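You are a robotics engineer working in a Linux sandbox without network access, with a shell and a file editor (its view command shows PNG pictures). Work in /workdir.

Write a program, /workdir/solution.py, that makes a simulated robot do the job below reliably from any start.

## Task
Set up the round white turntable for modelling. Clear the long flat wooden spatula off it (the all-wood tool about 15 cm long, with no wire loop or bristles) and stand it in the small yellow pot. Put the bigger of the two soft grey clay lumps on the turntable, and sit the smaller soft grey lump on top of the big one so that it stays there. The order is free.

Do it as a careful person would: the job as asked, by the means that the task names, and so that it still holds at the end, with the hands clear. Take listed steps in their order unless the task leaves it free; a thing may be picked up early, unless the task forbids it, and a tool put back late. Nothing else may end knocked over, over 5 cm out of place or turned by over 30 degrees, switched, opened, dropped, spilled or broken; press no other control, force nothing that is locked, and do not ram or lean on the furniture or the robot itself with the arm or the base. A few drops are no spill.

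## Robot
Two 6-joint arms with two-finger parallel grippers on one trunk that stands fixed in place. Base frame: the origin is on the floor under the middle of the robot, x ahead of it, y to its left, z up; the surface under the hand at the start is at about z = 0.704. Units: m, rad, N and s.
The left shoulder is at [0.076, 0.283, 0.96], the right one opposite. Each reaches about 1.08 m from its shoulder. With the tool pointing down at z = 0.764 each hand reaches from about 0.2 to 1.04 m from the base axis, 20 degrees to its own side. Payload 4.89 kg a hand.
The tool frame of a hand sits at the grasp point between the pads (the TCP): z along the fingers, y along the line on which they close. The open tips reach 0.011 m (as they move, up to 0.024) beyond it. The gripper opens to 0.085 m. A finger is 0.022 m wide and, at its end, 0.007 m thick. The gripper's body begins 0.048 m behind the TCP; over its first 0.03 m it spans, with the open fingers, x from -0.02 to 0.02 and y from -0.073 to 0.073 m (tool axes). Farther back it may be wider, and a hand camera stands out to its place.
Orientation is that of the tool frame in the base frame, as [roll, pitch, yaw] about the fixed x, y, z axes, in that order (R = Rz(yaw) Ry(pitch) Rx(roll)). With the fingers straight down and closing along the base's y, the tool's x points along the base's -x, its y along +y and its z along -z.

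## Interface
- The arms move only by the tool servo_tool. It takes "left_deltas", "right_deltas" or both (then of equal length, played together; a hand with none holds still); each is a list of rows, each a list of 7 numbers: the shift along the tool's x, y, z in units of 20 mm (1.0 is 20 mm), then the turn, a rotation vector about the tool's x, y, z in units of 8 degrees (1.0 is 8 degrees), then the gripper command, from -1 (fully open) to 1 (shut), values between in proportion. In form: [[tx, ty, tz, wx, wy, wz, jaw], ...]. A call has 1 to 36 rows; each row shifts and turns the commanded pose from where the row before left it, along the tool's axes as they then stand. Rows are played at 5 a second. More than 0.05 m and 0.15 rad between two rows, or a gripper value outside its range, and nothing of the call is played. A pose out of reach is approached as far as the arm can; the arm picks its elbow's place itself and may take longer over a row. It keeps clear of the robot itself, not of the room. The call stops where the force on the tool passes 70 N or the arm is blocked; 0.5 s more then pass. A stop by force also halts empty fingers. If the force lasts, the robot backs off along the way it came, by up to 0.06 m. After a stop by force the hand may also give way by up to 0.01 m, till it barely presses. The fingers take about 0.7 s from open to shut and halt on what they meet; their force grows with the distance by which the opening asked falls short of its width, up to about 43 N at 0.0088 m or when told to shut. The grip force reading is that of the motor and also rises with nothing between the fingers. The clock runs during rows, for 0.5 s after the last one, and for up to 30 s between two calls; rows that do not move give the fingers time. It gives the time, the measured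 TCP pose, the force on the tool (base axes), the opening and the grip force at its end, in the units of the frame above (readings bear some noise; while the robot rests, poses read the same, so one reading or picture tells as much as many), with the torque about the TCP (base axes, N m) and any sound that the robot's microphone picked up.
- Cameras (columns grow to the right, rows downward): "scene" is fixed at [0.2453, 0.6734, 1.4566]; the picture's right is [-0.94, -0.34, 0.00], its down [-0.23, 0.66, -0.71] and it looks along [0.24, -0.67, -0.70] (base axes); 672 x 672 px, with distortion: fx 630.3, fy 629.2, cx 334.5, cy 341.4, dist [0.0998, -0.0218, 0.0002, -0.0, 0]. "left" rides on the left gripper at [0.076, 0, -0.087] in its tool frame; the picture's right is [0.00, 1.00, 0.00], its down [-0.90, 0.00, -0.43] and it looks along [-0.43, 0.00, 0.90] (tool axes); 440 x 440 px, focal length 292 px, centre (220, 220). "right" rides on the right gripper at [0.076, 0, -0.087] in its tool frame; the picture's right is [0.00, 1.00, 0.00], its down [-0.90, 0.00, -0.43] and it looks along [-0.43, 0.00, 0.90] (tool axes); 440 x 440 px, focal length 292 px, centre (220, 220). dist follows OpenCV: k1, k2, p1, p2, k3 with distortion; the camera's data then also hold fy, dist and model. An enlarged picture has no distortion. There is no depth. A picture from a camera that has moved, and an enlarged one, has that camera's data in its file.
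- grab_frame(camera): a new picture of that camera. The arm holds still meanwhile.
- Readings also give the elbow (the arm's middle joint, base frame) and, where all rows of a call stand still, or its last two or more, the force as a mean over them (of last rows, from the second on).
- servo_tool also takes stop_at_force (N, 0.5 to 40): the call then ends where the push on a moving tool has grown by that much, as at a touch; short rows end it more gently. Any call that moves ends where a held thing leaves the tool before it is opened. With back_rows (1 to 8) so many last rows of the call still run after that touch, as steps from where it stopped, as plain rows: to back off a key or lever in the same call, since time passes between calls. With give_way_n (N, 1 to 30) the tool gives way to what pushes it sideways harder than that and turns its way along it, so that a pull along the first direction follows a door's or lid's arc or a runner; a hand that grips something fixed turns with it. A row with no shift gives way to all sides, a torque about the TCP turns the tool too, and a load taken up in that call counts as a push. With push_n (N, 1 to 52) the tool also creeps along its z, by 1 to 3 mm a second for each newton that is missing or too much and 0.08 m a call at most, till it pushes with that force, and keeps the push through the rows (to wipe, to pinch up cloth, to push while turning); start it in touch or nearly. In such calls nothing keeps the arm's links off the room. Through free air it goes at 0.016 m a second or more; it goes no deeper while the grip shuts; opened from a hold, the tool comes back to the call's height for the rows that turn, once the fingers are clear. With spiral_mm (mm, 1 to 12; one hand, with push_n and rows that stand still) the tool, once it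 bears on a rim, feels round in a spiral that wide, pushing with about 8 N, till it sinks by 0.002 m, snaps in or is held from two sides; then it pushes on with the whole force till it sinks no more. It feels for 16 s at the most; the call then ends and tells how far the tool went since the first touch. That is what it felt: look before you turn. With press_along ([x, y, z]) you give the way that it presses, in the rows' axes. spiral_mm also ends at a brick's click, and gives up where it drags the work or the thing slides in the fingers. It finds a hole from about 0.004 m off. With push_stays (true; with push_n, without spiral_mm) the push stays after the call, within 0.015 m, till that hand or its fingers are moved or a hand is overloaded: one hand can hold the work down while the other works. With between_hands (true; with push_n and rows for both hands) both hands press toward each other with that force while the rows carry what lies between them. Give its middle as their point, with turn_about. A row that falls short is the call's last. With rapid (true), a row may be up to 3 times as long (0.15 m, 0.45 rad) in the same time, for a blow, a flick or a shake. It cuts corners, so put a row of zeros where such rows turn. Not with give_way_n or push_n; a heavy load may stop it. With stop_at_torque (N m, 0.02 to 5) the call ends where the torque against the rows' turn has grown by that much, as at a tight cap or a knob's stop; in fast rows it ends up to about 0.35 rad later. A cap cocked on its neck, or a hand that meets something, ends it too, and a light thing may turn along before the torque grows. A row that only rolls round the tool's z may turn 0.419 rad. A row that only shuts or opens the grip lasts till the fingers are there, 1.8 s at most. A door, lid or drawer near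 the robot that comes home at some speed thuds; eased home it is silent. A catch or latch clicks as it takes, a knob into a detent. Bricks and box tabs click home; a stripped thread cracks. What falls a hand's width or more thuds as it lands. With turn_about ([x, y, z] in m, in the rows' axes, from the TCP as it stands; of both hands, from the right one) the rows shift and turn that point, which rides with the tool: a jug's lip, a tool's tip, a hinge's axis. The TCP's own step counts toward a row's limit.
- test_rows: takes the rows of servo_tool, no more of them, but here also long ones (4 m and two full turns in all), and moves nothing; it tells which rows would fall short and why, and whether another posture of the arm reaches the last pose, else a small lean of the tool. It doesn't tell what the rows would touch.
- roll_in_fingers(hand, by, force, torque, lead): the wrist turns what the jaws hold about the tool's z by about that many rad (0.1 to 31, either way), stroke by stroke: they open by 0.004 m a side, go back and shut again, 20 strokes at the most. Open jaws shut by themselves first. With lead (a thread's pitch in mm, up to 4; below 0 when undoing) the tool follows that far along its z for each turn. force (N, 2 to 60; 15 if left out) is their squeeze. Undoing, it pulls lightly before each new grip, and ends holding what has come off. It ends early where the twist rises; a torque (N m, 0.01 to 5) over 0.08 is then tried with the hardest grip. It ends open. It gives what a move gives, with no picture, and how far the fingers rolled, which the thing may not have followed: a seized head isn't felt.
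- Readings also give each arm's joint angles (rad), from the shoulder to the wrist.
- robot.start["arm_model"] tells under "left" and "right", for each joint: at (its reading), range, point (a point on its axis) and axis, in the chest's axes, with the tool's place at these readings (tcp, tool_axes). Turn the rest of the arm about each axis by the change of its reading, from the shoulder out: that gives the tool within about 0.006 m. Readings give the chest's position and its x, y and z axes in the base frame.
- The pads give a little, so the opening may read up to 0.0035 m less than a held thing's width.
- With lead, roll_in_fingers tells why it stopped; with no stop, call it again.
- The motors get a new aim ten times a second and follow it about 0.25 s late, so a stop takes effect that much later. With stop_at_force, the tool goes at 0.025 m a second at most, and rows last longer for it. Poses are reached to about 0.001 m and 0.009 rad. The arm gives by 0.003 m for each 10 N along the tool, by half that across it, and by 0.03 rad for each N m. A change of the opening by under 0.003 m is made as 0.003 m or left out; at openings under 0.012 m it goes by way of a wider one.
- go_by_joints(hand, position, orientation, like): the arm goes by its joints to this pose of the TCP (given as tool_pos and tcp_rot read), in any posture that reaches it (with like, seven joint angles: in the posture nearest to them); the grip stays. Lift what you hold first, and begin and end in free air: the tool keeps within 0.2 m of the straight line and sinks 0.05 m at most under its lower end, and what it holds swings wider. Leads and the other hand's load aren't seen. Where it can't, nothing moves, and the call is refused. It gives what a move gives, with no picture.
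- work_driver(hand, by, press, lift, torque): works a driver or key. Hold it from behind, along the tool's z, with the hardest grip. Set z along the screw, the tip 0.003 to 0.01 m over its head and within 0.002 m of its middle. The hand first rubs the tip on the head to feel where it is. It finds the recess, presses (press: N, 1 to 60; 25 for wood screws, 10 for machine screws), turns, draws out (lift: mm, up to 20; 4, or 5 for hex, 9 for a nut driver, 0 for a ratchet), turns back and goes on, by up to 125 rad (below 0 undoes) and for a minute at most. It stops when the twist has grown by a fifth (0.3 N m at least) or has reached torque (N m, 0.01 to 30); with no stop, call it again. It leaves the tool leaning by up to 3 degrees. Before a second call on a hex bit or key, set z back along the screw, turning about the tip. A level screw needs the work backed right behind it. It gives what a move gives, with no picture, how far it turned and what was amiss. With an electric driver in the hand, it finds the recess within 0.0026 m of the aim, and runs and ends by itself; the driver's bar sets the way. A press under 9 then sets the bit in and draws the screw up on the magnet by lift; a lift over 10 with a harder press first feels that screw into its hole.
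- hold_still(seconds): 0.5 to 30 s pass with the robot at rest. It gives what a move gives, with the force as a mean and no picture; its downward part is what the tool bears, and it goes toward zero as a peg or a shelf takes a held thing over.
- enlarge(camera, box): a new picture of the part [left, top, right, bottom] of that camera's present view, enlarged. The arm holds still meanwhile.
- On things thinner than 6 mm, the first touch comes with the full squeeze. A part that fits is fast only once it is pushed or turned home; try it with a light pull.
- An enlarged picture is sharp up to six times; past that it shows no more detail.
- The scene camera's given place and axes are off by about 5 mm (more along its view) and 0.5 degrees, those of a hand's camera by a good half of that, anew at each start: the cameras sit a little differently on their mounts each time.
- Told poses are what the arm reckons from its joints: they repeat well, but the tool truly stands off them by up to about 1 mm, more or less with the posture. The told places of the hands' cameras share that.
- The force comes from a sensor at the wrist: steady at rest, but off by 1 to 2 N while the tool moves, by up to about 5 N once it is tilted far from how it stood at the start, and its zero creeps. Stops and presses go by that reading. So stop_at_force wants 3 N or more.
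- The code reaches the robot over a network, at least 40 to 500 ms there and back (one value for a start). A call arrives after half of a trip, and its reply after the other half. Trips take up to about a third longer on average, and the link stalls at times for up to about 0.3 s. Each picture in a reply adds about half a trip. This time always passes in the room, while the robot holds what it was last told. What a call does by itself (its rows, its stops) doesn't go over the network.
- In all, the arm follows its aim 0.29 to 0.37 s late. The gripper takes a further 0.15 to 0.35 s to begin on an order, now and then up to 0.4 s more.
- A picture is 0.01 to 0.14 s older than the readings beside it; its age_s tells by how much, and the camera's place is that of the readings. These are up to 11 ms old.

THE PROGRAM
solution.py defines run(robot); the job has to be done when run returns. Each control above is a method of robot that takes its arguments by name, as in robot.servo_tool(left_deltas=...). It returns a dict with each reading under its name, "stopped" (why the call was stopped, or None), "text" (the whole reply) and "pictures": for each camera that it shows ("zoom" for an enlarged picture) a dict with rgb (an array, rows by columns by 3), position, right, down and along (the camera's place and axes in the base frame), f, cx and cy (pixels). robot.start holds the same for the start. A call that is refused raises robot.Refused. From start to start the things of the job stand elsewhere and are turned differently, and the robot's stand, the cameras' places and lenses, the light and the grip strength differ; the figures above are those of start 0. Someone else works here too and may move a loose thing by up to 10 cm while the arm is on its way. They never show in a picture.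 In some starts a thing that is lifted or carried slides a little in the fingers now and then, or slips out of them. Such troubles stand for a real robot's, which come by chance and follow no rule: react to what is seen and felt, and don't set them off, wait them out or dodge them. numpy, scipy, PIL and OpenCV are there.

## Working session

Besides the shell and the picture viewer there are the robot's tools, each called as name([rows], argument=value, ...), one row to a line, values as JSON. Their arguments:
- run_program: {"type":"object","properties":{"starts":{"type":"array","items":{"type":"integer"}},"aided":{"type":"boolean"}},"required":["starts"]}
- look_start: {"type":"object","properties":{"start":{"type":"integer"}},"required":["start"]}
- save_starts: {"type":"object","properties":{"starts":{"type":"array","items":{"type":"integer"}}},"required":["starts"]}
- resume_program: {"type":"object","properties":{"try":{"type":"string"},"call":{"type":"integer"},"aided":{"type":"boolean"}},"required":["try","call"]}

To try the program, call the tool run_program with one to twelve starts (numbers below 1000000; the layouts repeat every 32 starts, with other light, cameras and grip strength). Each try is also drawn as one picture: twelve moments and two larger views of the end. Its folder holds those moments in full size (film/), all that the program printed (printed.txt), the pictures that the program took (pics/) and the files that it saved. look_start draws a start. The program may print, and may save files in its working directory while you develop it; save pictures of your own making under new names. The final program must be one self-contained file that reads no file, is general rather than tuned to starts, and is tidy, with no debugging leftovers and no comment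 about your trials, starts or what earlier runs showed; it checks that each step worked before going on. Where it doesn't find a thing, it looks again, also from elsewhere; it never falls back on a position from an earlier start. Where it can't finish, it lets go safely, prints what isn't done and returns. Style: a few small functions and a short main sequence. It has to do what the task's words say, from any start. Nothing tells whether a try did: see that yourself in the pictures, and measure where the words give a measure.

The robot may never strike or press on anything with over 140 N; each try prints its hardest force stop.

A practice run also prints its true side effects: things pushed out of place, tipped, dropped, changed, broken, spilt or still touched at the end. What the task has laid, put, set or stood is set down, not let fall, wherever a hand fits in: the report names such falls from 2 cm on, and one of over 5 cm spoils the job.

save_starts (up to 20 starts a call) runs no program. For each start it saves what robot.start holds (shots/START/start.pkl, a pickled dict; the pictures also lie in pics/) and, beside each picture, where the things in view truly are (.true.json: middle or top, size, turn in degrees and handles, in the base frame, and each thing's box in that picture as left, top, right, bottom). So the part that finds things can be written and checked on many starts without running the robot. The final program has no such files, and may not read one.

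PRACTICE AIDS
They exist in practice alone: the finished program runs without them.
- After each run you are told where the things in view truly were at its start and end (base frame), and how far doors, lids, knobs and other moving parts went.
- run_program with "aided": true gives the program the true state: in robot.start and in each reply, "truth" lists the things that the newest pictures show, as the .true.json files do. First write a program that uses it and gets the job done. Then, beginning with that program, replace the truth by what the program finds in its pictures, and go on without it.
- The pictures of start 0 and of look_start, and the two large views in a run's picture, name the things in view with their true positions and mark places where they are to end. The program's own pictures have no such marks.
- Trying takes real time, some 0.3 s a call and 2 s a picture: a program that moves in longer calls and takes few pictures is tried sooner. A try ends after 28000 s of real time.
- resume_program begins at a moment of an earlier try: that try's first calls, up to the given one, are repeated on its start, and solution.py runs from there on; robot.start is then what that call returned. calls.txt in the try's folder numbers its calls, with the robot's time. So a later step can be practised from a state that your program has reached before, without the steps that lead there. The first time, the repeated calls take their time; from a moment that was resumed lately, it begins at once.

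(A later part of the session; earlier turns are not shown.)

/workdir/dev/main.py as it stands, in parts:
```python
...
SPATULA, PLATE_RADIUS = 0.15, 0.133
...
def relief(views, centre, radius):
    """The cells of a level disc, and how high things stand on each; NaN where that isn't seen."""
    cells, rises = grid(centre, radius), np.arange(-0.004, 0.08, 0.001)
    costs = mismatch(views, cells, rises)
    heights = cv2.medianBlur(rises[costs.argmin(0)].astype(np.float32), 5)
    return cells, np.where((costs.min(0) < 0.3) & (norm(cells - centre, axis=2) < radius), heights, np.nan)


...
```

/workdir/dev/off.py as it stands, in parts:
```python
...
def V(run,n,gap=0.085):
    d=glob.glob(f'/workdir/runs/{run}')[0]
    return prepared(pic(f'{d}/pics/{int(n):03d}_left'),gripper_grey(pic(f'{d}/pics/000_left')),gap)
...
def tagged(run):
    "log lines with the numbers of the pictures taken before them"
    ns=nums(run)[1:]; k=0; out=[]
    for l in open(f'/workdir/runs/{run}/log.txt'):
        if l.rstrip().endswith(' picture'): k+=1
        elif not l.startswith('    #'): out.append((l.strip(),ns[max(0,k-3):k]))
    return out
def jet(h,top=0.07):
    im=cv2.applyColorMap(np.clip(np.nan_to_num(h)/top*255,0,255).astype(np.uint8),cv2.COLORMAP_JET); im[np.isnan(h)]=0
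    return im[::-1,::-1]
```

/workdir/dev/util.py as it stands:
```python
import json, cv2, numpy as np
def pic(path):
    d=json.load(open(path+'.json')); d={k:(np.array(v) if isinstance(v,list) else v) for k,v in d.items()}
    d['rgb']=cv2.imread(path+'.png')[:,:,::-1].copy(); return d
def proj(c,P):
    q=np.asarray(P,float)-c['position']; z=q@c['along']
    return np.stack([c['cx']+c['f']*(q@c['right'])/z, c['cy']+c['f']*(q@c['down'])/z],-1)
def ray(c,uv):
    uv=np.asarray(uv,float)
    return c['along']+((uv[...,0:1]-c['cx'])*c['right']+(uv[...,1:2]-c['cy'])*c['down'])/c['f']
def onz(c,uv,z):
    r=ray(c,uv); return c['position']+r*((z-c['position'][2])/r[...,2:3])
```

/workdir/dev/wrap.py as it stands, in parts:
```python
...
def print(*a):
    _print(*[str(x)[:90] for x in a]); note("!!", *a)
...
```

View /workdir/dev/v.png

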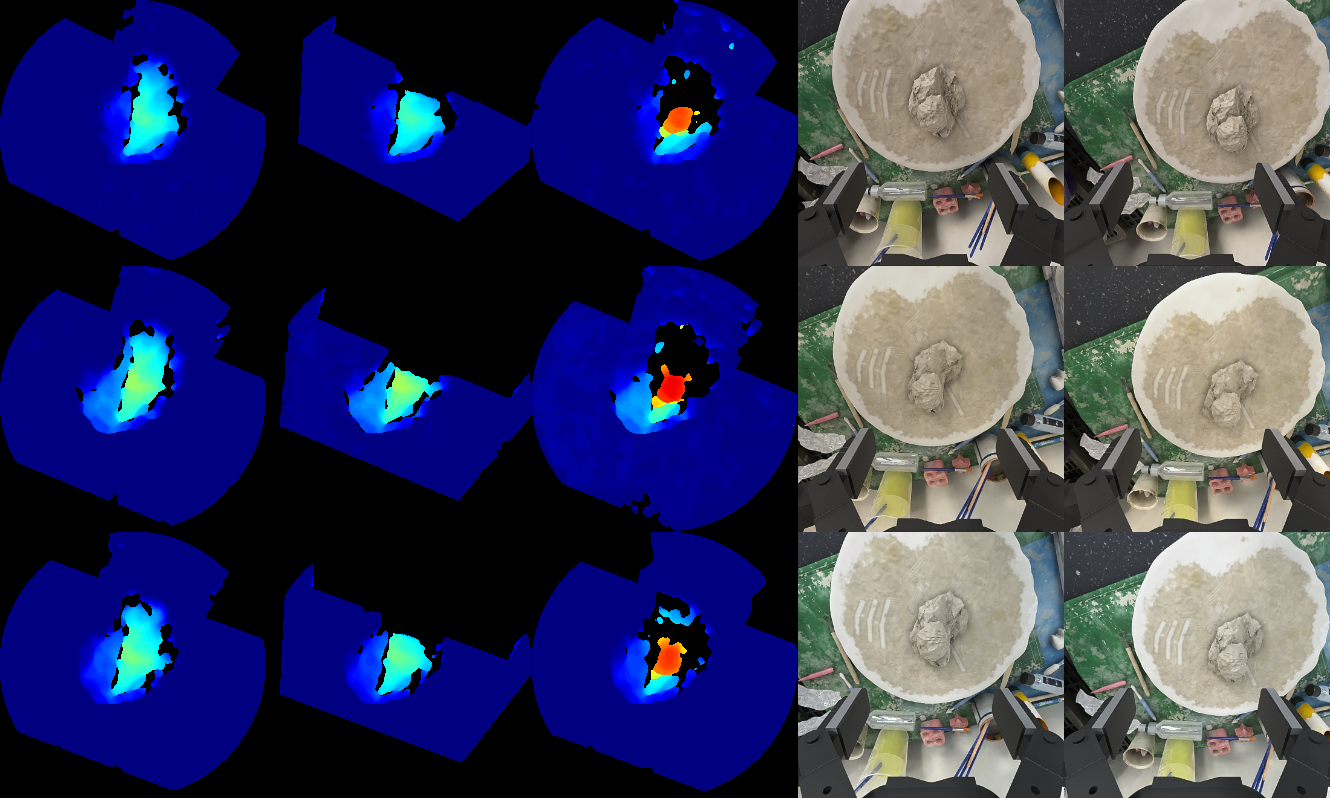

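```bash
cd /workdir && wc -l dev/main.py && sed -n 1,420p dev/main.py
```

```text
695 dev/main.py
"""Sets up the turntable: spatula into the pot, big lump on the turntable, small lump on the big one.

The left hand does the work and its camera does the looking. A pose is [x, y, z, heading, lean, side]
in metres and degrees; with all angles zero the fingers point down and close along the base's y.
"""
from contextlib import suppress

import cv2
import numpy as np
from numpy.linalg import norm
from scipy import ndimage as ndi
from scipy.optimize import least_squares
from scipy.spatial import KDTree
from scipy.spatial.transform import Rotation

UP = np.array([0.0, 0.0, 1.0])
TABLE = 0.704                                # rough height of the work top
CLEAR = TABLE + 0.23                         # an empty hand travels at this height or above
SHOULDER = np.array([0.06, 0.42, 0.0])       # axis about which the left arm swings
OPEN = 0.085
CAMERA = np.array([0.076, 0.0, -0.087])      # tool frame
SIGHT = np.array([-0.259, 0.0, 0.966])       # tool frame: a line of sight that the fingers leave free
CORNER = np.array([0.009, 0.0, 0.0215])      # tool frame: where a leaning hand pinches the spatula
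SEARCH = [(0.45, -0.08), (0.75, 0.08), (0.6, 0.0), (0.4, 0.15), (0.4, -0.3), (0.7, 0.28)]
SPATULA, PLATE_RADIUS = 0.15, 0.133
SLANT, TIP_LENGTH = 25.0, 0.095              # the pinched spatula's pitch, and its length beyond the pinch
POT_HEIGHT, POT_RADIUS, POT_FLOOR_RADIUS = 0.061, 0.034, 0.021
LUMP_AREA = {"big lump": (0.0027, 0.009), "small lump": (0.0006, 0.0024)}
LUMP_GRIP = {"big lump": 7.5, "small lump": 4.0}
STACK_HEIGHT = 0.046                         # more than the big lump alone, less than both
HOME = np.array([0.55, 0.1, TABLE + 0.27, -30.0, 0.0, 0.0])
PARKED = np.array([0.4, -0.62, TABLE + 0.42, 0.0, 0.0, 0.0])


note = print  # DEV
class Trouble(Exception):
    """A step did not go as it should."""


# ---------------------------------------------------------------- moving

def axes(pose):
    """The tool's axes for a pose, or for its three angles."""
    return Rotation.from_euler("ZYX", pose[-3:], degrees=True).as_matrix() @ np.diag([-1.0, 1.0, -1.0])


def pose_with(tool_point, at, angles):
    """The pose that brings a point of the tool frame to a place."""
    return np.r_[at - axes(angles) @ tool_point, angles]


def shifted(pose, by):
    return pose + np.r_[by, 0.0, 0.0, 0.0]


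def raised(pose, height):
    return shifted(pose, max(0.0, height - pose[2]) * UP)


def bearing(vector):
    return np.degrees(np.arctan2(vector[1], vector[0]))


def toward(heading):
    return np.array([np.cos(np.radians(heading)), np.sin(np.radians(heading)), 0.0])


def finger_length(gap):
    """How far the fingertips reach beyond the TCP at an opening."""
    return np.sqrt(0.057 ** 2 - (gap / 2 - 0.006) ** 2) - 0.033


class Hand:
    def __init__(self, robot, side):
        self.robot, self.side, self.now = robot, side, robot.start
        self.gap = OPEN
        self.taken_at = None             # where the held thing was picked up
        self.losses = 0
        self.camera_error = np.zeros(3)  # tool frame
        self.grey = gripper_grey(robot.start["pictures"][side])

    def read(self, name):
        return self.now[f"{self.side}_{name}"]

    @property
    def pose(self):
        turn = Rotation.from_euler("xyz", self.read("tcp_rot")) * Rotation.from_euler("y", np.pi)
        return np.r_[self.read("tool_pos"), turn.as_euler("ZYX", degrees=True)]

    def rows(self, way, pace, swing=7.5):
        rows, here = [], self.pose
        for goal in way:
            count = int(max(norm((goal - here)[:3]) / pace, norm((goal - here)[3:]) / swing)) + 1
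            steps = np.linspace(here, goal, count + 1)
            for a, b in zip(steps, steps[1:]):
                turn = Rotation.from_matrix(axes(a).T @ axes(b)).as_rotvec(degrees=True)
                rows.append(np.r_[(b - a)[:3] @ axes(a) / 0.02, turn / 8, 1 - 2 * self.gap / OPEN].tolist())
            here = goal
        return rows

    def play(self, rows, **options):
        """Plays rows; True if they ended at a touch that was asked for."""
        for first in range(0, len(rows), 36):
            self.now = self.robot.servo_tool(**{self.side + "_deltas": rows[first:first + 36]}, **options)
            why = self.now["stopped"] or ""
            if "as much as was asked" in why:
                return True
            if "out of reach" in self.now["text"]:
                raise Trouble("the hand fell short of its aim")
            if why and (self.taken_at is not None or "left the tool" not in why):  # clay shifts as it is squeezed
                raise Trouble(why)
        return False

    def move(self, *way, pace=0.04):
        self.play(self.rows(way, pace))
        if norm((self.pose - way[-1])[:3]) > 0.008:
            raise Trouble("the hand fell short of its aim")

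    def travel(self, pose):
        self.move(raised(self.pose, CLEAR), raised(pose, CLEAR), pose)

    def lower(self, depth, force, pace=0.003):
        """Goes down gently; True if it met something on the way."""
        return self.play(self.rows([shifted(self.pose, -depth * UP)], pace), stop_at_force=force)

    def grip(self, gap):
        self.gap = float(np.clip(gap, 0.0, OPEN))
        self.play([[0.0] * 6 + [1 - 2 * self.gap / OPEN]])

    def holds(self):
        """Whether the thing taken is still in the fingers; tightens a grip that has gone slack."""
        if self.read("gripper_force") < 2.0:
            self.grip(self.gap - 0.004)
        return self.read("gripper_force") > 1.2 and self.read("opening") > 0.002

    def carry(self, *way, pace=0.025):
        self.move(*way, pace=pace)
        if not self.holds():
            raise Trouble("the fingers are empty")

    def release(self, gap):
        self.taken_at = None
        self.grip(gap)

    def reachable(self, ways):
        """The first of these ways that the arm can follow with a little reach to spare."""
        for way in ways:
            farther = [shifted(pose, 0.008 * toward(bearing(pose[:3] - SHOULDER))) for pose in way]
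            reply = self.robot.test_rows(**{self.side + "_deltas": self.rows(farther, 0.2, 30)})
            if "every row is in reach" in reply["text"]:
                return way
        raise Trouble("a place is out of reach")

    def look(self):
        view = dict(self.robot.grab_frame(camera=self.side)["pictures"][self.side])
        view["position"] = view["position"] + axes(self.pose) @ self.camera_error
        return prepared(view, self.grey, self.gap if self.taken_at is None else 0.0)

    def scan(self, point, distance, leans=(15, 0, -12, -25), heading=None, count=3):
        """Pictures of a point: two from the sides for depth, then one from the middle."""
        heading = bearing(point - SHOULDER) if heading is None else heading
        places = [(-0.1, 0.17, 0.0), (-0.1, -0.17, 0.0), (0.0, 0.0, 0.0)][-count:]
        way = self.reachable([pose_with(CAMERA + distance * (SIGHT + place), point, (heading, lean, 0))
                              for place in places] for lean in leans)
        views = []
        for pose in way:
            if self.taken_at is not None:
                self.carry(raised(self.pose, pose[2]), pose)
            else:
                (self.move if views else self.travel)(pose)
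            views.append(self.look())
        return views


# ---------------------------------------------------------------- seeing

def gripper_grey(view):
    """The colour of the open gripper in the picture's lower corners: the white reference."""
    return np.concatenate([view["rgb"][385:435, 5:45], view["rgb"][385:435, 395:435]]).mean((0, 1)) + 4


def prepared(view, grey, gap):
    """Adds a picture's light, its colours, and which pixels the gripper and its load leave free."""
    rgb = cv2.GaussianBlur(view["rgb"].astype(np.float32), (0, 0), 0.8) + 4
    red, green, blue = np.moveaxis(np.log(rgb / grey.astype(np.float32)), 2, 0)
    row, column = np.indices(red.shape)
    if gap:
        free = (row < 250) | ((abs(column - 220) < 1200 * gap) & (row < 410))
    else:
        free = (row < 215) | ((abs(column - 220) > 105) & (row < 295))
    return dict(view, light=rgb.mean(2), warmth=red - blue, redness=red - green, free=free.astype(np.float32))


def project(view, points):
    offset = points - view["position"]
    flat = np.stack([offset @ view["right"], offset @ view["down"]], -1) / (offset @ view["along"])[..., None]
    return flat * view["f"] + [view["cx"] - 0.5, view["cy"] - 0.5]


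def rays(view, pixels):
    flat = (pixels - [view["cx"] - 0.5, view["cy"] - 0.5]) / view["f"]
    return view["along"] + flat @ np.array([view["right"], view["down"]])


def grid(centre, half):
    """Millimetre cells on a level plane around a point."""
    steps = np.arange(-half, half, 0.001)
    return centre + np.stack(np.meshgrid(steps, steps, [0.0], indexing="ij"), -1)[:, :, 0]


def sample(view, cells, *images):
    pixels = project(view, cells).astype(np.float32)
    return [cv2.remap(image, pixels, None, cv2.INTER_LINEAR) for image in images]


def disc(width):
    return cv2.getStructuringElement(cv2.MORPH_ELLIPSE, (width, width))


def regions(mask, width):
    """The filled parts of a mask that are at least so many cells wide."""
    solid = cv2.morphologyEx(ndi.binary_fill_holes(mask).astype(np.uint8), cv2.MORPH_OPEN, disc(width))
    labels, count = ndi.label(solid)
    return [labels == label for label in range(1, count + 1)]


def around(region, width):
    return (cv2.dilate(region.astype(np.uint8), disc(2 * width + 1)) > 0) & ~region


def mismatch(views, cells, rises):
    """How badly the views' textures agree at each cell, for each height over it; 1 where unseen."""
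    textures = []
    for view in views:
        detail = np.log(view["light"]) - cv2.GaussianBlur(np.log(view["light"]), (0, 0), 4)
        textures.append(detail / np.sqrt(cv2.GaussianBlur(detail ** 2, (0, 0), 4) + 1e-4))
    costs = []
    for rise in rises:
        seen, free = np.stack([sample(v, cells + rise * UP, t, v["free"]) for v, t in zip(views, textures)], 1)
        spread, power = (cv2.GaussianBlur(a, (0, 0), 3) for a in (seen.var(0), (seen ** 2).mean(0)))
        costs.append(np.where(free.min(0) > 0.99, spread / (power + 1e-3), 1.0))
    return np.array(costs)


def level(views, cells, where):
    """The height of a flat surface."""
    rises = np.arange(TABLE - 0.03, TABLE + 0.11, 0.001) - cells[0, 0, 2]
    costs = mismatch(views, cells, rises)[:, where]
    return cells[0, 0, 2] + rises[np.nanargmin(np.where(costs == 1.0, 0.6, costs).mean(1))]


def relief(views, centre, radius):
    """The cells of a level disc, and how high things stand on each; NaN where that isn't seen."""
    cells, rises = grid(centre, radius), np.arange(-0.004, 0.08, 0.001)
    costs = mismatch(views, cells, rises)
    heights = cv2.medianBlur(rises[costs.argmin(0)].astype(np.float32), 5)
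    return cells, np.where((costs.min(0) < 0.3) & (norm(cells - centre, axis=2) < radius), heights, np.nan)


def mass_centre(cells, heights):
    """The middle of the matter that stands on these cells, at the cells' level."""
    return np.average(cells, axis=0, weights=np.clip(np.nan_to_num(heights), 0.002, STACK_HEIGHT))


def top_view(view, centre):
    """Cells around a point, their light, warmth and redness, and which of them show the dark work top."""
    cells = grid(centre, min(0.33, 0.7 * norm(centre - view["position"])))
    light, warmth, redness, free = sample(view, cells, *(view[k] for k in ("light", "warmth", "redness", "free")))
    free = free > 0.99
    dark = free & (light < 2 * np.percentile(light[free], 30)) & (abs(warmth + 0.1) < 0.2) & (abs(redness) < 0.15)
    return cells, np.where(free, light, 0), np.where(free, warmth, -1), redness, dark


def widest_circle(region, cells):
    depth = ndi.distance_transform_edt(np.pad(region, 1))[1:-1, 1:-1]
    return cells[depth > 0.9 * depth.max()].mean(0), depth.max() * 0.001


def find_plate(views, near):
    """The middle of the turntable's top: a wide bright disc."""
    cells, light, _, redness, _ = top_view(views[-1], near)
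    bright = ndi.binary_fill_holes((light > 0.55 * np.percentile(light, 97)) & (redness > -0.1))
    centre, radius = widest_circle(bright, cells)
    if 0.6 < radius / PLATE_RADIUS < 1.3:
        cells = grid(centre, 0.08)
        return {"at": np.r_[centre[:2], level(views, cells, norm(cells - centre, axis=2) < 0.08)]}


def find_pot(views, near):
    """The foot of the pot: a yellow disc of the right size, its rim maybe washed out, over the dark top."""
    cells, light, warmth, redness, dark = top_view(views[-1], np.r_[near[:2], TABLE + POT_HEIGHT])
    for core in regions((warmth > 0.85) & (redness > 0.05), 15):
        pale = around(core, 25) & ((warmth > 0.2) | (light > 200)) & (redness > -0.1)
        whole = next(region for region in regions(core | pale, 15) if (region & core).any())
        centre, radius = widest_circle(whole, cells)
        if abs(radius - POT_RADIUS) < 0.006 and dark[around(whole, 15)].mean() > 0.35:
            return {"at": np.r_[centre[:2], TABLE]}


def find_lump(views, near, name):
    """A lump on the dark top or the green board: its outline's cells and those of its neighbours."""
    cells, light, warmth, redness, dark = top_view(views[-1], np.r_[near[:2], TABLE + 0.012])
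    if not dark.any():
        return None
    stands_out = np.log((light + 1) / np.median(light[dark])) + 2 * (warmth - np.median(warmth[dark])) > 0.8
    things = stands_out & (redness > -0.1) & (light > 0)
    ground, found = dark | (redness < -0.1), []
    for region in regions(things & ~around(warmth > 0.7, 3) & (warmth < 0.7), 13):
        rim, (least, most) = around(region, 12), LUMP_AREA[name]
        long, wide = sorted(cv2.minAreaRect(np.argwhere(region).astype(np.float32))[1])[::-1]
        if (least < region.sum() * 1e-6 < most and long < 2.6 * wide and (light[around(region, 3)] > 0).all()
                and 0.03 < np.median(warmth[region]) < 0.42 and ground[rim].mean() > 0.55):
            found.append((norm(cells[region].mean(0) - near) - 0.3 * dark[rim].mean(), region))
    if found:
        region = min(found, key=lambda entry: entry[0])[1]
        outline, others = cells[region], cells[ndi.binary_opening(things & ~region, iterations=3)]
        at = np.r_[outline.mean(0)[:2], TABLE]
        if len(views) > 1:
            close = grid(at, 0.07)
            at[2] = level(views, close, norm(close - at, axis=2) > 0.7 * np.sqrt(region.sum()) * 0.001)
            close, heights = relief(views, at, 0.07)
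            inside = KDTree(outline[:, :2]).query(close[..., :2])[0] < 0.001
            at = mass_centre(close[inside], heights[inside])
        return {"at": at, "cells": outline, "others": others}


def find_on_plate(views, plate, name, before=None):
    """A lump on the turntable, which has its colour: by its height, over what stood there before."""
    cells, heights = relief(views, plate, PLATE_RADIUS)
    base = np.zeros(heights.shape) if before is None else np.nan_to_num(before)
    for region in regions(heights - base > 0.01, 13):
        if LUMP_AREA[name][0] * 0.7 < region.sum() * 1e-6 < LUMP_AREA[name][1]:
            others = ndi.binary_opening((heights > 0.01) & ~region, iterations=3)
            return {"at": mass_centre(cells[region], heights[region]) + np.median(base[region]) * UP,
                    "cells": cells[region], "others": cells[others], "heights": heights, "region": region}


def bars(view):
    """The two end pixels and the width of each long straight wood-coloured patch."""
    plain = (view["free"] > 0) & (view["light"] > 60) & ~ndi.binary_dilation(view["warmth"] > 0.9, iterations=6)
    found = []
    for least in np.arange(0.2, 0.5, 0.025):
        labels, _ = ndi.label(ndi.binary_opening(plain & (view["warmth"] > least)))
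        for label in np.flatnonzero(np.bincount(labels.ravel())[1:] > 200) + 1:
            pixels = np.argwhere(labels == label)[:, ::-1]
            middle = pixels.mean(0)
            along, across = np.linalg.eigh(np.cov(pixels.T))[1].T[::-1]
            spread, span = (pixels - middle) @ along, np.ptp((pixels - middle) @ across)
            width = len(pixels) / np.ptp(spread)
            if 4.5 < np.ptp(spread) / width < 30 and span < 1.6 * width:
                found.append((middle + np.outer([spread.min(), spread.max()], along), width))
    return found


def nearest_bar(candidates, ends, by_shape=False):
    """Of these bars the one whose ends are most like those given, and by how many pixels it differs."""
    pairs = [pair for bar, _ in candidates for pair in (bar, bar[::-1])] or [np.full((2, 2), 1e4)]
    misses = [norm((pair - ends).T @ [1, -1]) + 0.05 * norm(pair - ends) if by_shape else abs(pair - ends).max()
              for pair in pairs]
    return pairs[np.argmin(misses)], min(misses)


def in_pot(view, ends):
    """Whether a bar rises steeply out of something yellow."""
    low, high = ends[np.argsort(ends[:, 2])]
    if high[2] < TABLE + 0.1 or high[2] - low[2] < 0.6 * norm(high - low):
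        return False
    foot = low + (high - low) * (TABLE + 0.025 - low[2]) / (high[2] - low[2])
    return (sample(view, grid(foot, 0.015), view["warmth"])[0] > 0.7).mean() > 0.35


def find_spatula(views, near):
    """The spatula's two ends, from where the planes through it cross; only its upper part if it stands."""
    *sides, (middle, candidates) = [(view, bars(view)) for view in views]
    found = []
    for pixels, width in candidates:
        origin, sights = middle["position"], rays(middle, pixels)
        matches = [(view, nearest_bar(others, pixels, by_shape=True)[0]) for view, others in sides]
        normals = np.array([np.cross(*rays(view, match)) for view, match in matches])
        offsets = [normal @ (view["position"] - origin) for normal, (view, _) in zip(normals, matches)]
        depths = sights @ normals.T @ offsets / (((sights @ normals.T) ** 2).sum(1) + 1e-12)
        ends = origin + depths[:, None] * sights
        misses = np.max([abs(project(view, ends) - match).max(1) for view, match in matches], axis=0)
        if 0.005 < width * depths.mean() / middle["f"] < 0.018 and TABLE - 0.02 < ends[:, 2].min() < TABLE + 0.12:
            if misses[ends[:, 2].argmax()] < 12 and in_pot(middle, ends):
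                return {"at": ends.mean(0), "ends": ends, "stands": True}
            if misses.max() < 12 and abs(norm(ends[1] - ends[0]) - SPATULA) < 0.014:
                found.append(ends)
    if found:
        best = min(found, key=lambda ends: norm(ends.mean(0) - near))
        alike = [pair for ends in found for pair in (ends, ends[::-1]) if abs(pair - best).max() < 0.02]
        return {"at": np.median(alike, axis=0).mean(0), "ends": np.median(alike, axis=0), "stands": False}


def spatula_in_hand(hand, view):
    """The held spatula's pitch in the tool frame and its far end there, from the rows that it spans."""
    pose, warmth, light = hand.pose, view["warmth"][:, 200:241], view["light"][:, 200:241]
    pinch_row = round(project(view, pose[:3] + axes(pose) @ CORNER)[1])
    own = np.median(warmth[pinch_row - 40:pinch_row].max(1))
    wood = (warmth > np.interp(light, [90, 250], [0.75 * own, 0.1])) & (warmth < own + 0.4)  # highlights are pale
    labels, _ = ndi.label(ndi.binary_opening(wood))
    rows = np.flatnonzero((labels == np.bincount(labels.ravel(), labels.ravel() > 0).argmax()).any(1))[[0, -1]]

    def ends(angle, length):
        return CORNER + np.outer([length - SPATULA, length], [-np.cos(np.radians(angle)), 0, np.sin(np.radians(angle))])

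    def misfit(guess):
        seen = project(view, pose[:3] + ends(*guess) @ axes(pose).T)[:, 1]
        return np.r_[seen - rows, 0.2 * (guess[0] - SLANT), 200 * (guess[1] - TIP_LENGTH)]

    fit = least_squares(misfit, [SLANT, TIP_LENGTH], x_scale=[1, 0.001])
    note("in hand", rows, fit.x.round(3), fit.fun.round(1), round(float(own), 2))  # DEV
    if own < 0.25 or abs(fit.fun[:2]).max() > 6 or not 5 < fit.x[0] < 75 or not 0.075 < fit.x[1] < 0.14:
        raise Trouble("the spatula has shifted too far in the fingers")
    return fit.x[0], ends(*fit.x)[1]


def search(hand, known, name, finder, count=1, spots=SEARCH):
    """Looks where a thing was last seen in this run, then all over the bench."""
    for spot in ([known[name]] if name in known else []) + [np.r_[spot, TABLE + 0.04] for spot in spots]:
```

```bash
cd /workdir && sed -n 420,1000p dev/main.py; cat dev/wrap.py; cat dev/off.py; cat dev/lg
```

```text
    for spot in ([known[name]] if name in known else []) + [np.r_[spot, TABLE + 0.04] for spot in spots]:
        thing = finder(hand.scan(spot, 0.43, count=count), spot)
        note("search", name, spot.round(3), thing and thing["at"].round(4))  # DEV
        if thing:
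            known[name] = thing["at"]
            return thing
    raise Trouble(f"the {name} was not found")


# ---------------------------------------------------------------- the steps

def get_bearings(hand, known):
    """Finds the things, and the camera's mounting error from opposite views straight down on a lump."""
    def big_lump(views, near):
        return find_lump(views, near, "big lump")

    at = search(hand, known, "big lump", big_lump)["at"]
    seen = [big_lump(hand.scan(at, 0.31, leans=(15,), heading=heading, count=1), at) for heading in (60, -120)]
    note("calibration", [lump and lump["at"] for lump in seen])  # DEV
    if not all(seen) or norm(seen[0]["at"] - seen[1]["at"]) > 0.025:
        raise Trouble("the two views of the big lump differ")
    hand.camera_error += (seen[0]["at"] - seen[1]["at"]) / 2 @ axes(hand.pose)
    search(hand, known, "pot", find_pot)
    known["spatula"] = search(hand, known, "turntable", find_plate, count=3, spots=SEARCH[1:])["at"]
    return True


def take_spatula(hand, spatula):
    """Pinches the spatula with the hand leaning along it, so that it can be tipped upright."""
    back, tip = sorted(spatula["ends"], key=lambda end: norm((end - SHOULDER)[:2]) - 3 * end[2])
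    along = (tip - back) * [1, 1, abs(tip[2] - back[2]) > 0.008] / norm(tip - back)
    pinch = spatula["at"] + (SPATULA / 2 - TIP_LENGTH) * along
    side = np.sign(np.cross(along, pinch - SHOULDER)[2])
    grips = [pose_with(CORNER, pinch, (bearing(along), -np.degrees(np.arcsin(along[2])) - SLANT, side * lean))
             for lean in (0, 5, 9)]
    hover, grip = hand.reachable([shifted(grip, -0.07 * axes(grip)[:, 2]), grip] for grip in grips)
    note("spatula", spatula["ends"].round(4).tolist(), grip.round(3))  # DEV
    hand.gap = 0.045
    hand.travel(hover)
    view = hand.look()
    if nearest_bar(bars(view), project(view, spatula["ends"]))[1] > 20:
        raise Trouble("the spatula is no longer where it was")
    hand.gap = 0.028
    if hand.play(hand.rows([shifted(grip, 0.014 * UP)], 0.005), stop_at_force=5):
        raise Trouble("something is in the way")
    if hand.lower(0.022, 4):
        hand.move(shifted(hand.pose, 0.0007 * UP))
    hand.grip(0.0)
    if not 0.002 < hand.read("opening") < 0.02:
        raise Trouble("the fingers missed the spatula")
    hand.taken_at = hand.pose
    hand.carry(shifted(hand.pose, 0.03 * UP), pace=0.01)


def watch_pot(hand, known, heading):
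    """Brings the spatula beside the pot, for a picture that shows both."""
    for _ in range(3):
        expected = known["pot"]
        watch = pose_with(CAMERA + 0.29 * SIGHT, expected + 0.075 * toward(heading + 90), (heading, 15, 0))
        hand.carry(raised(hand.pose, watch[2]), watch)
        view = hand.look()
        pot = find_pot([view], expected)
        note("pot", pot and pot["at"].round(4))  # DEV
        if not pot:
            break
        known["pot"] = pot["at"]
        if norm(pot["at"] - expected) < 0.02:
            return view
    del known["pot"]
    raise Trouble("the pot is no longer where it was")


def check_over_pot(hand, tip):
    """Between the fingers, just past the spatula's far end, the inside of the pot has to show."""
    view = hand.look()
    row = round(project(view, hand.pose[:3] + axes(hand.pose) @ tip)[1])
    note("over pot", row, np.median(view["warmth"][row + 3:row + 15, 205:236].max(1)))  # DEV
    if np.median(view["warmth"][row + 3:row + 15, 205:236].max(1)) < 0.7:
        raise Trouble("the spatula is not over the pot")


def pot_spatula(hand, known):
    """Stands the held spatula against the pot's wall, where it leans least and its foot stays put."""
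    heading, lean = 80.0, 8.0
    pitch, tip = spatula_in_hand(hand, watch_pot(hand, known, heading))
    above = pose_with(tip, known["pot"] + (POT_HEIGHT + 0.015) * UP, (heading, 90 - lean - pitch, 0))
    hand.carry(raised(np.r_[hand.pose[:3], above[3:]], above[2] + 0.02), shifted(above, 0.02 * UP), above)
    check_over_pot(hand, tip)
    if hand.lower(POT_HEIGHT - 0.01, 3, pace=0.005) or not hand.lower(0.04, 3, pace=0.002):
        raise Trouble("the spatula did not reach the pot's floor")
    check_over_pot(hand, tip)
    hand.carry(shifted(hand.pose, 0.001 * UP - POT_FLOOR_RADIUS * toward(heading)), pace=0.004)
    hand.release(hand.read("opening") + 0.007)
    hand.release(0.045)
    hand.move(shifted(hand.pose, -0.08 * axes(hand.pose)[:, 2]), pace=0.02)
    hand.gap, known["spatula"] = OPEN, known["pot"]


def stand_spatula(hand, known):
    """True if the spatula is seen standing in the pot; else it is put there. The other steps work alike."""
    if "pot" not in known:
        search(hand, known, "pot", find_pot)
    if norm((known["spatula"] - known["pot"])[:2]) < 0.08:
        for heading in (-80, -40):
            views = hand.scan(known["pot"] + 0.08 * UP, 0.32, leans=(-25, -10), heading=heading)
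            spatula = find_spatula(views, known["pot"])
            note("stands?", spatula and (spatula["ends"].round(3).tolist(), spatula["stands"]))  # DEV
            if spatula and spatula["stands"]:
                return True
    spatula = search(hand, known, "spatula", find_spatula, count=3)
    if not spatula["stands"]:
        take_spatula(hand, spatula)
        pot_spatula(hand, known)
    return spatula["stands"]


def lump_grip(lump, pot):
    """The heading to take a lump with, its width and the place: the narrow way, clear of its neighbours."""
    offsets, others, options = lump["cells"] - lump["at"], lump["others"] - lump["at"], []
    for heading in range(-150, 91, 3):
        ahead, across = toward(heading), toward(heading + 90)
        span = offsets[abs(offsets @ ahead) < 0.013] @ across
        crowd = ((abs(others @ ahead) < 0.025) & (abs(others @ across) < np.ptp(span) / 2 + 0.035)).sum()
        outermost = lump["at"] + np.array([-0.08 * ahead, 0.06 * across, -0.06 * across])
        room = norm((outermost - pot)[:, :2], axis=1).min()
        cost = (np.ptp(span) + np.ptp(offsets @ across) + 2e-4 * crowd + max(0.0, 0.08 - room)
                + 10 * max(0.0, np.ptp(span) - 0.081) + 2e-5 * abs(heading + 30))
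        options.append((cost, heading, np.ptp(span), lump["at"] + (span.max() + span.min()) / 2 * across))
    return min(options, key=lambda option: option[0])[1:]


def take_lump(hand, known, name, lump):
    """Takes a lump low down, squeezing step by step until the clay bears the grip that it needs."""
    heading, width, at = lump_grip(lump, known["pot"])
    note("take", name, heading, round(width, 4), at.round(4))  # DEV
    hand.gap = min(OPEN, width + 0.025)
    hand.travel(np.r_[at + (0.05 + finger_length(hand.gap)) * UP, heading, 0, 0])
    if "heights" not in lump:
        again = find_lump([hand.look()], at, name)
        note("again", again and (again["cells"].mean(0) - lump["cells"].mean(0)).round(4))  # DEV
        if not again or norm(again["cells"].mean(0) - lump["cells"].mean(0)) > 0.012:
            raise Trouble(f"the {name} is no longer where it was")
    hand.lower(0.055, 4, pace=0.004)
    floor = hand.pose[2] - finger_length(hand.gap)
    if floor > at[2] + 0.008:
        raise Trouble(f"a finger came down on the {name}")
    for gap in np.arange(width - 0.008, 0.55 * width, -0.004):
        hand.move(np.r_[at[:2], floor + 0.0025 + finger_length(gap), heading, 0, 0])
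        hand.grip(gap)
        if hand.read("gripper_force") > LUMP_GRIP[name] + hand.losses:
            break
    hand.taken_at = hand.pose
    hand.carry(shifted(hand.pose, 0.015 * UP), pace=0.004)


def set_down(hand, at, press):
    """Brings the held lump over a place and lowers it until it bears."""
    above = np.r_[at + (0.018 + finger_length(hand.gap)) * UP, hand.pose[3], 0, 0]
    hand.carry(raised(hand.pose, above[2]), raised(above, hand.pose[2]), above)
    if not hand.lower(0.03, press, pace=0.002):
        raise Trouble("the lump met nothing to sit on")
    hand.release(hand.gap + 0.03)
    hand.move(shifted(hand.pose, 0.06 * UP), pace=0.01)
    hand.gap = OPEN


def locate_lump(hand, known, name):
    """A close look at a lump, be it on the turntable or off it."""
    plate, before = known["turntable"], known.get("relief") if name == "small lump" else None

    def on_plate(point):
        return norm((point - plate)[:2]) < PLATE_RADIUS

    def finder(views, near):
        return (on_plate(near) and find_on_plate(views, plate, name, before)) or find_lump(views, near, name)

    for _ in range(3):
        if name in known:
            at = np.r_[known[name][:2], plate[2] if on_plate(known[name]) else TABLE]
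            lump = finder(hand.scan(at, 0.25 if on_plate(at) else 0.31), at)
            note("locate", name, lump and lump["at"].round(4))  # DEV
            if lump:
                known[name] = lump["at"]
                if norm((lump["at"] - at)[:2]) < 0.025:
                    return lump
                continue
        search(hand, known, name, finder, count=3 if name in known else 1)
    raise Trouble(f"the {name} was not found")


def place_big_lump(hand, known):
    lump = locate_lump(hand, known, "big lump")
    if "heights" in lump and norm((lump["at"] - known["turntable"])[:2]) < 0.06:
        known["relief"] = lump["heights"]
        return True
    take_lump(hand, known, "big lump", lump)
    set_down(hand, known["turntable"], 4)
    known["big lump"] = known["turntable"]


def seat_on(lump):
    """The broad crown of a lump."""
    heights, seen = np.nan_to_num(lump["heights"]), np.isfinite(lump["heights"]).astype(float)
    smooth = ndi.gaussian_filter(heights, 9) / (ndi.gaussian_filter(seen, 9) + 0.02)
    best = smooth[lump["region"]].argmax()
    return lump["cells"][best] + ndi.median_filter(heights, 7)[lump["region"]][best] * UP


def stack_stands(hand, known):
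    big = find_on_plate(hand.scan(known["big lump"], 0.25), known["turntable"], "big lump")
    note("stack?", big and (big["at"].round(4), np.nanpercentile(big["heights"][big["region"]], [50, 90, 99]).round(4), (big["heights"] > STACK_HEIGHT).sum()))  # DEV
    return bool(big and regions(big["region"] & (big["heights"] > STACK_HEIGHT), 13))


def place_small_lump(hand, known):
    if "relief" not in known:
        raise Trouble("there is no big lump to sit it on")
    if "small lump" in known and norm((known["small lump"] - known["big lump"])[:2]) < 0.06 and stack_stands(hand, known):
        return True
    take_lump(hand, known, "small lump", locate_lump(hand, known, "small lump"))
    views = hand.scan(known["big lump"] + 0.03 * UP, 0.17, leans=(0, -10))
    big = find_on_plate(views, known["turntable"], "big lump")
    if not big:
        raise Trouble("the big lump is no longer where it was")
    known["relief"] = np.where(np.isnan(big["heights"]), known["relief"], big["heights"])
    known["big lump"] = big["at"]
    seat = seat_on(big)
    note("seat", seat.round(4), big["at"].round(4))  # DEV
    set_down(hand, seat, 5)
    known["small lump"] = seat


def recover(hand, known, name):
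    """Puts back what the hand holds, or notes where it lost it; then opens the hand and lifts it clear."""
    if hand.taken_at is not None and not hand.holds():
        known[name], hand.taken_at = np.r_[hand.pose[:2], TABLE + 0.04], None
        hand.losses += 1
    if hand.taken_at is not None:
        if norm((hand.pose - hand.taken_at)[:3]) > 0.04:
            above = shifted(hand.taken_at, 0.03 * UP)
            hand.move(raised(hand.pose, CLEAR), raised(above, CLEAR), above, pace=0.025)
        hand.lower(0.045, 4)
    hand.release(hand.gap + 0.03)
    hand.move(raised(hand.pose, CLEAR), pace=0.02)
    hand.gap = OPEN
    hand.move(HOME)


def achieve(hand, known, name, step):
    """Repeats a step until it sees its aim met."""
    troubled = False
    for _ in range(8):
        try:
            if troubled:
                recover(hand, known, name)
                troubled = False
            if step(hand, known):
                return True
        except (Trouble, hand.robot.Refused) as trouble:
            print(f"{name}: {trouble}")
            troubled = True
    with suppress(Trouble, hand.robot.Refused):
        recover(hand, known, name)
    return False


def run(robot):
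    idle, hand, known = Hand(robot, "right"), Hand(robot, "left"), {}
    idle.move(raised(idle.pose, TABLE + 0.38), PARKED)
    if not achieve(hand, known, "bearings", get_bearings):
        print("Nothing is done: the things were not all found.")
        return
    steps = [("spatula", stand_spatula), ("big lump", place_big_lump), ("small lump", place_small_lump)]
    done = {name: achieve(hand, known, name, step) for name, step in steps + steps[:1]}  # a last look at the pot
    for name in done:
        print(f"The {name} is in its place." if done[name] else f"Not done: the {name} is not in its place.")


# ---- dev wrapper
_log = open("log.txt", "w", buffering=1)
_print = print
def note(*a):
    _print(*a, file=_log)
def print(*a):
    _print(*[str(x)[:90] for x in a]); note("!!", *a)
class _Spy:
    NAMES = ("clay lump", "spatula", "yellow pinch")
    def __init__(self, robot):
        self._r, self.start, self.Refused, self._seen, self._n = robot, robot.start, robot.Refused, {}, 0
    def __getattr__(self, name):
        def call(**kw):
            r = getattr(self._r, name)(**kw); self._n += 1
            if name == "servo_tool" and "left_deltas" in kw:
                note(f"    #{self._n} t{r['clock']} {r['left_tool_pos']} o{r['left_opening']} g{r['left_gripper_force']} F{r['left_ft_force']}", (r["stopped"] or "")[:75])
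                if "out of reach" in r["text"]: note("    REACH", r["text"][r["text"].index("out of reach"):][:200])
            if name == "grab_frame":
                note(f"    #{self._n} picture")
            for t in r.get("truth") or []:
                if any(n in t["name"] for n in self.NAMES):
                    key = np.r_[t["centre"], t.get("tilt", 0) * 0.001]
                    if t["name"] not in self._seen or abs(self._seen[t["name"]] - key).max() > 0.0015:
                        self._seen[t["name"]] = key
                        note(f"    #{self._n} TRUE", t["name"], t["centre"], *(f"{k}={t[k]}" for k in ("top_z", "yaw", "tilt") if k in t))
            return r
        return call
_run = run
def run(robot):
    try:
        _run(_Spy(robot))
    except Exception:
        import traceback
        note(traceback.format_exc()); _print("CRASH", traceback.format_exc()[-300:])
import sys; sys.path.insert(0,'/workdir/dev')
from util import pic
import main as M, numpy as np, cv2, time, glob
from main import *
def V(run,n,gap=0.085):
    d=glob.glob(f'/workdir/runs/{run}')[0]
    return prepared(pic(f'{d}/pics/{int(n):03d}_left'),gripper_grey(pic(f'{d}/pics/000_left')),gap)
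def nums(run):
    return [int(f[-12:-9]) for f in sorted(glob.glob(f'/workdir/runs/{run}/pics/*_left.png'))]
class H:
    "a stand-in hand whose pose comes from the picture's camera data"
    def __init__(s,v):
        c,sn=0.9026,0.4305
        z=c*v['along']-sn*v['down']; y=v['right']; x=np.cross(y,z)
        R=np.stack([x,y,z],1)
        s.pose=np.r_[v['position']-R@CAMERA,(Rotation.from_matrix(R)*Rotation.from_euler('y',np.pi)).as_euler('ZYX',degrees=True)]
def tagged(run):
    "log lines with the numbers of the pictures taken before them"
    ns=nums(run)[1:]; k=0; out=[]
    for l in open(f'/workdir/runs/{run}/log.txt'):
        if l.rstrip().endswith(' picture'): k+=1
        elif not l.startswith('    #'): out.append((l.strip(),ns[max(0,k-3):k]))
    return out
def jet(h,top=0.07):
    im=cv2.applyColorMap(np.clip(np.nan_to_num(h)/top*255,0,255).astype(np.uint8),cv2.COLORMAP_JET); im[np.isnan(h)]=0
    return im[::-1,::-1]
#!/bin/sh
# short log of a try
grep -v "^    #[0-9]* t[0-9]\|picture$" /workdir/runs/$1/log.txt | sed 's/TRUE wooden modelling/T/; s/TRUE/T/; s/clay //; s/np.float64//g; s/  */ /g' | cut -c1-${2:-130}
```

```bash
cd /workdir && dev/lg 015_start3 150 | head -70; cd dev; python3 -c "
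from off import *
for r in ['015_start3','015_start21']:
    for l,n in tagged(r):
        if l.startswith(('seat','stack','locate')): print(r,l[:80],n)
"
```

```text
 #1 T spatula [0.847, 0.036, 0.783] yaw=-23.0 tilt=0
 #1 T big lump [0.494, -0.053, 0.715] top_z=0.736
 #1 T small lump [0.525, -0.171, 0.714] top_z=0.73
 #3 T yellow pinch pot [0.495, -0.29, 0.734] yaw=-90.0 tilt=0
search big lump [ 0.45 -0.08 0.744] [ 0.4882 -0.049 0.704 ]
calibration [array([ 0.49366954, -0.0469594 , 0.704 ]), array([ 0.487658 , -0.04604678, 0.704 ])]
search pot [ 0.45 -0.08 0.744] [ 0.4927 -0.2848 0.704 ]
search turntable [0.75 0.08 0.744] [0.8423 0.0391 0.78 ]
search spatula [0.842 0.039 0.78 ] [0.85 0.0361 0.7798]
spatula [[0.7816, 0.0639, 0.7797], [0.9184, 0.0082, 0.78]] [ 0.831 0.044 0.803 -22.152 -25. -0. ]
 #38 T spatula [0.848, 0.038, 0.813] yaw=-23.0 tilt=0
 #39 T spatula [0.427, -0.228, 0.864] yaw=79.0 tilt=43
pot [ 0.4939 -0.2886 0.704 ]
in hand [131 321] [26.842 0.088] [ 0.1 0.1 0.4 -1.4] 0.45
 #41 T spatula [0.492, -0.3, 0.854] yaw=74.0 tilt=83
over pot 321 1.2543056
 #43 T spatula [0.492, -0.299, 0.804] yaw=74.0 tilt=83
 #44 T spatula [0.492, -0.299, 0.784] yaw=74.0 tilt=83
over pot 321 1.3419578
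 #46 T spatula [0.488, -0.319, 0.784] yaw=75.0 tilt=82
 #46 T yellow pinch pot [0.494, -0.293, 0.734] yaw=-88.0 tilt=0
 #47 T spatula [0.489, -0.322, 0.783] yaw=77.0 tilt=80
stands? ([[0.489, -0.318, 0.771], [0.486, -0.336, 0.854]], True)
locate big lump [ 0.4906 -0.0527 0.703 ]
take big lump -45 0.0771 [ 0.4933 -0.05 0.703 ]
again [ 0.0001 -0.0004 -0. ]
 #72 T big lump [0.497, -0.052, 0.716] top_z=0.737
 #73 T big lump [0.497, -0.052, 0.728] top_z=0.749
 #74 T big lump [0.846, 0.037, 0.805] top_z=0.826
 #75 T big lump [0.847, 0.037, 0.792] top_z=0.813
locate big lump [0.8472 0.0317 0.78 ]
search small lump [ 0.45 -0.08 0.744] [ 0.5231 -0.1689 0.704 ]
locate small lump [ 0.525 -0.1698 0.705 ]
take small lump -48 0.0398 [ 0.5245 -0.1703 0.705 ]
again [ 0.0004 0.0002 -0. ]
 #101 T small lump [0.525, -0.17, 0.73] top_z=0.746
 #104 T small lump [0.839, 0.004, 0.875] top_z=0.892
 #106 T small lump [0.865, 0.056, 0.874] top_z=0.89
 #108 T small lump [0.866, 0.022, 0.877] top_z=0.893
seat [0.8423 0.0351 0.81 ] [0.8388 0.0324 0.78 ]
 #110 T small lump [0.844, 0.035, 0.836] top_z=0.852
 #111 T small lump [0.845, 0.034, 0.821] top_z=0.837
stack? None
locate small lump [0.8411 0.0356 0.808 ]
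take small lump -27 0.0237 [0.8411 0.0355 0.808 ]
 #133 T small lump [0.846, 0.033, 0.824] top_z=0.842
 #134 T big lump [0.846, 0.037, 0.8] top_z=0.822
 #134 T small lump [0.845, 0.034, 0.835] top_z=0.854
 #136 T big lump [0.845, 0.001, 0.843] top_z=0.866
 #136 T small lump [0.844, -0.002, 0.879] top_z=0.897
 #138 T big lump [0.87, 0.053, 0.842] top_z=0.865
 #138 T small lump [0.869, 0.05, 0.878] top_z=0.897
 #140 T big lump [0.872, 0.019, 0.842] top_z=0.864
 #140 T small lump [0.871, 0.016, 0.877] top_z=0.896
!! small lump: the big lump is no longer where it was
 #142 T big lump [0.847, 0.035, 0.818] top_z=0.84
 #142 T small lump [0.846, 0.033, 0.853] top_z=0.872
 #143 T big lump [0.848, 0.035, 0.791] top_z=0.813
 #143 T small lump [0.847, 0.032, 0.826] top_z=0.845
 #144 T small lump [0.847, 0.03, 0.825] top_z=0.844
stack? None
locate small lump None
search small lump [0.841 0.036 0.808] [0.8383 0.0348 0.808 ]
locate small lump None
search small lump [0.838 0.035 0.808] [0.8412 0.0327 0.807 ]
locate small lump None
search small lump [0.841 0.033 0.807] [0.8382 0.0341 0.808 ]
!! small lump: the small lump was not found
stack? None
locate small lump [0.8426 0.0323 0.808 ]
015_start3 locate big lump [ 0.4906 -0.0527  0.703 ] [73, 75, 77]
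015_start3 locate big lump [0.8472 0.0317 0.78  ] [100, 102, 104]
015_start3 locate small lump [ 0.525  -0.1698  0.705 ] [112, 114, 116]
015_start3 seat [0.8423 0.0351 0.81  ] [0.8388 0.0324 0.78  ] [128, 130, 133]
015_start3 stack? None [142, 144, 146]
015_start3 locate small lump [0.8411 0.0356 0.808 ] [151, 153, 155]
015_start3 stack? None [179, 181, 183]
015_start3 locate small lump None [187, 190, 192]
015_start3 locate small lump None [206, 208, 210]
015_start3 locate small lump None [224, 226, 228]
015_start3 stack? None [245, 248, 250]
015_start3 locate small lump [0.8426 0.0323 0.808 ] [254, 256, 258]
015_start3 stack? None [271, 274, 276]
015_start3 locate small lump None [280, 282, 284]
015_start3 locate small lump None [297, 299, 301]
015_start3 locate small lump None [315, 317, 319]
015_start3 stack? None [336, 338, 340]
015_start3 locate small lump None [344, 346, 348]
015_start3 locate small lump None [362, 364, 366]
015_start3 locate small lump None [380, 382, 384]
015_start3 stack? None [400, 403, 405]
015_start3 locate small lump None [409, 411, 413]
015_start3 locate small lump None [426, 429, 431]
015_start3 locate small lump None [444, 446, 448]
015_start3 stack? None [465, 467, 469]
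015_start3 locate small lump [0.8428 0.0319 0.808 ] [473, 475, 477]
015_start21 locate big lump [0.4413 0.0467 0.704 ] [72, 74, 76]
015_start21 locate big lump [0.7922 0.1461 0.781 ] [106, 109, 111]
015_start21 locate small lump [ 0.4755 -0.0709  0.704 ] [118, 120, 122]
015_start21 seat [0.7885 0.1428 0.815 ] [0.7844 0.1416 0.781 ] [133, 135, 137]
015_start21 stack? (array([0.7783, 0.1522, 0.781 ]), array([0.018, 0.058, 0.059]), np.int64( [146, 148, 150]
```

```bash
cd /workdir/dev && cat > t2.py <<'EOF'
from off import *
rows=[]
for r,sets,plate in [('015_start3',[([100,102,104],.085),([128,130,133],0),([142,144,146],.085)],np.array([0.8423,0.0391,0.78])),('015_start21',[([106,109,111],.085),([133,135,137],0),([146,148,150],.085)],np.array([0.778,0.147,0.781]))]:
    row=[]
    for ns,gap in sets:
        vs=[V(r,n,gap) for n in ns]
        c,h=relief(vs,plate,PLATE_RADIUS)
        row.append(np.vstack([cv2.resize(vs[-1]['rgb'][:,:,::-1],(266,266)),cv2.resize(jet(h),(266,266))]))
    rows.append(np.hstack(row))
cv2.imwrite('v.png',np.hstack(rows))
EOF
python3 t2.py
```

```text
(no output)
```

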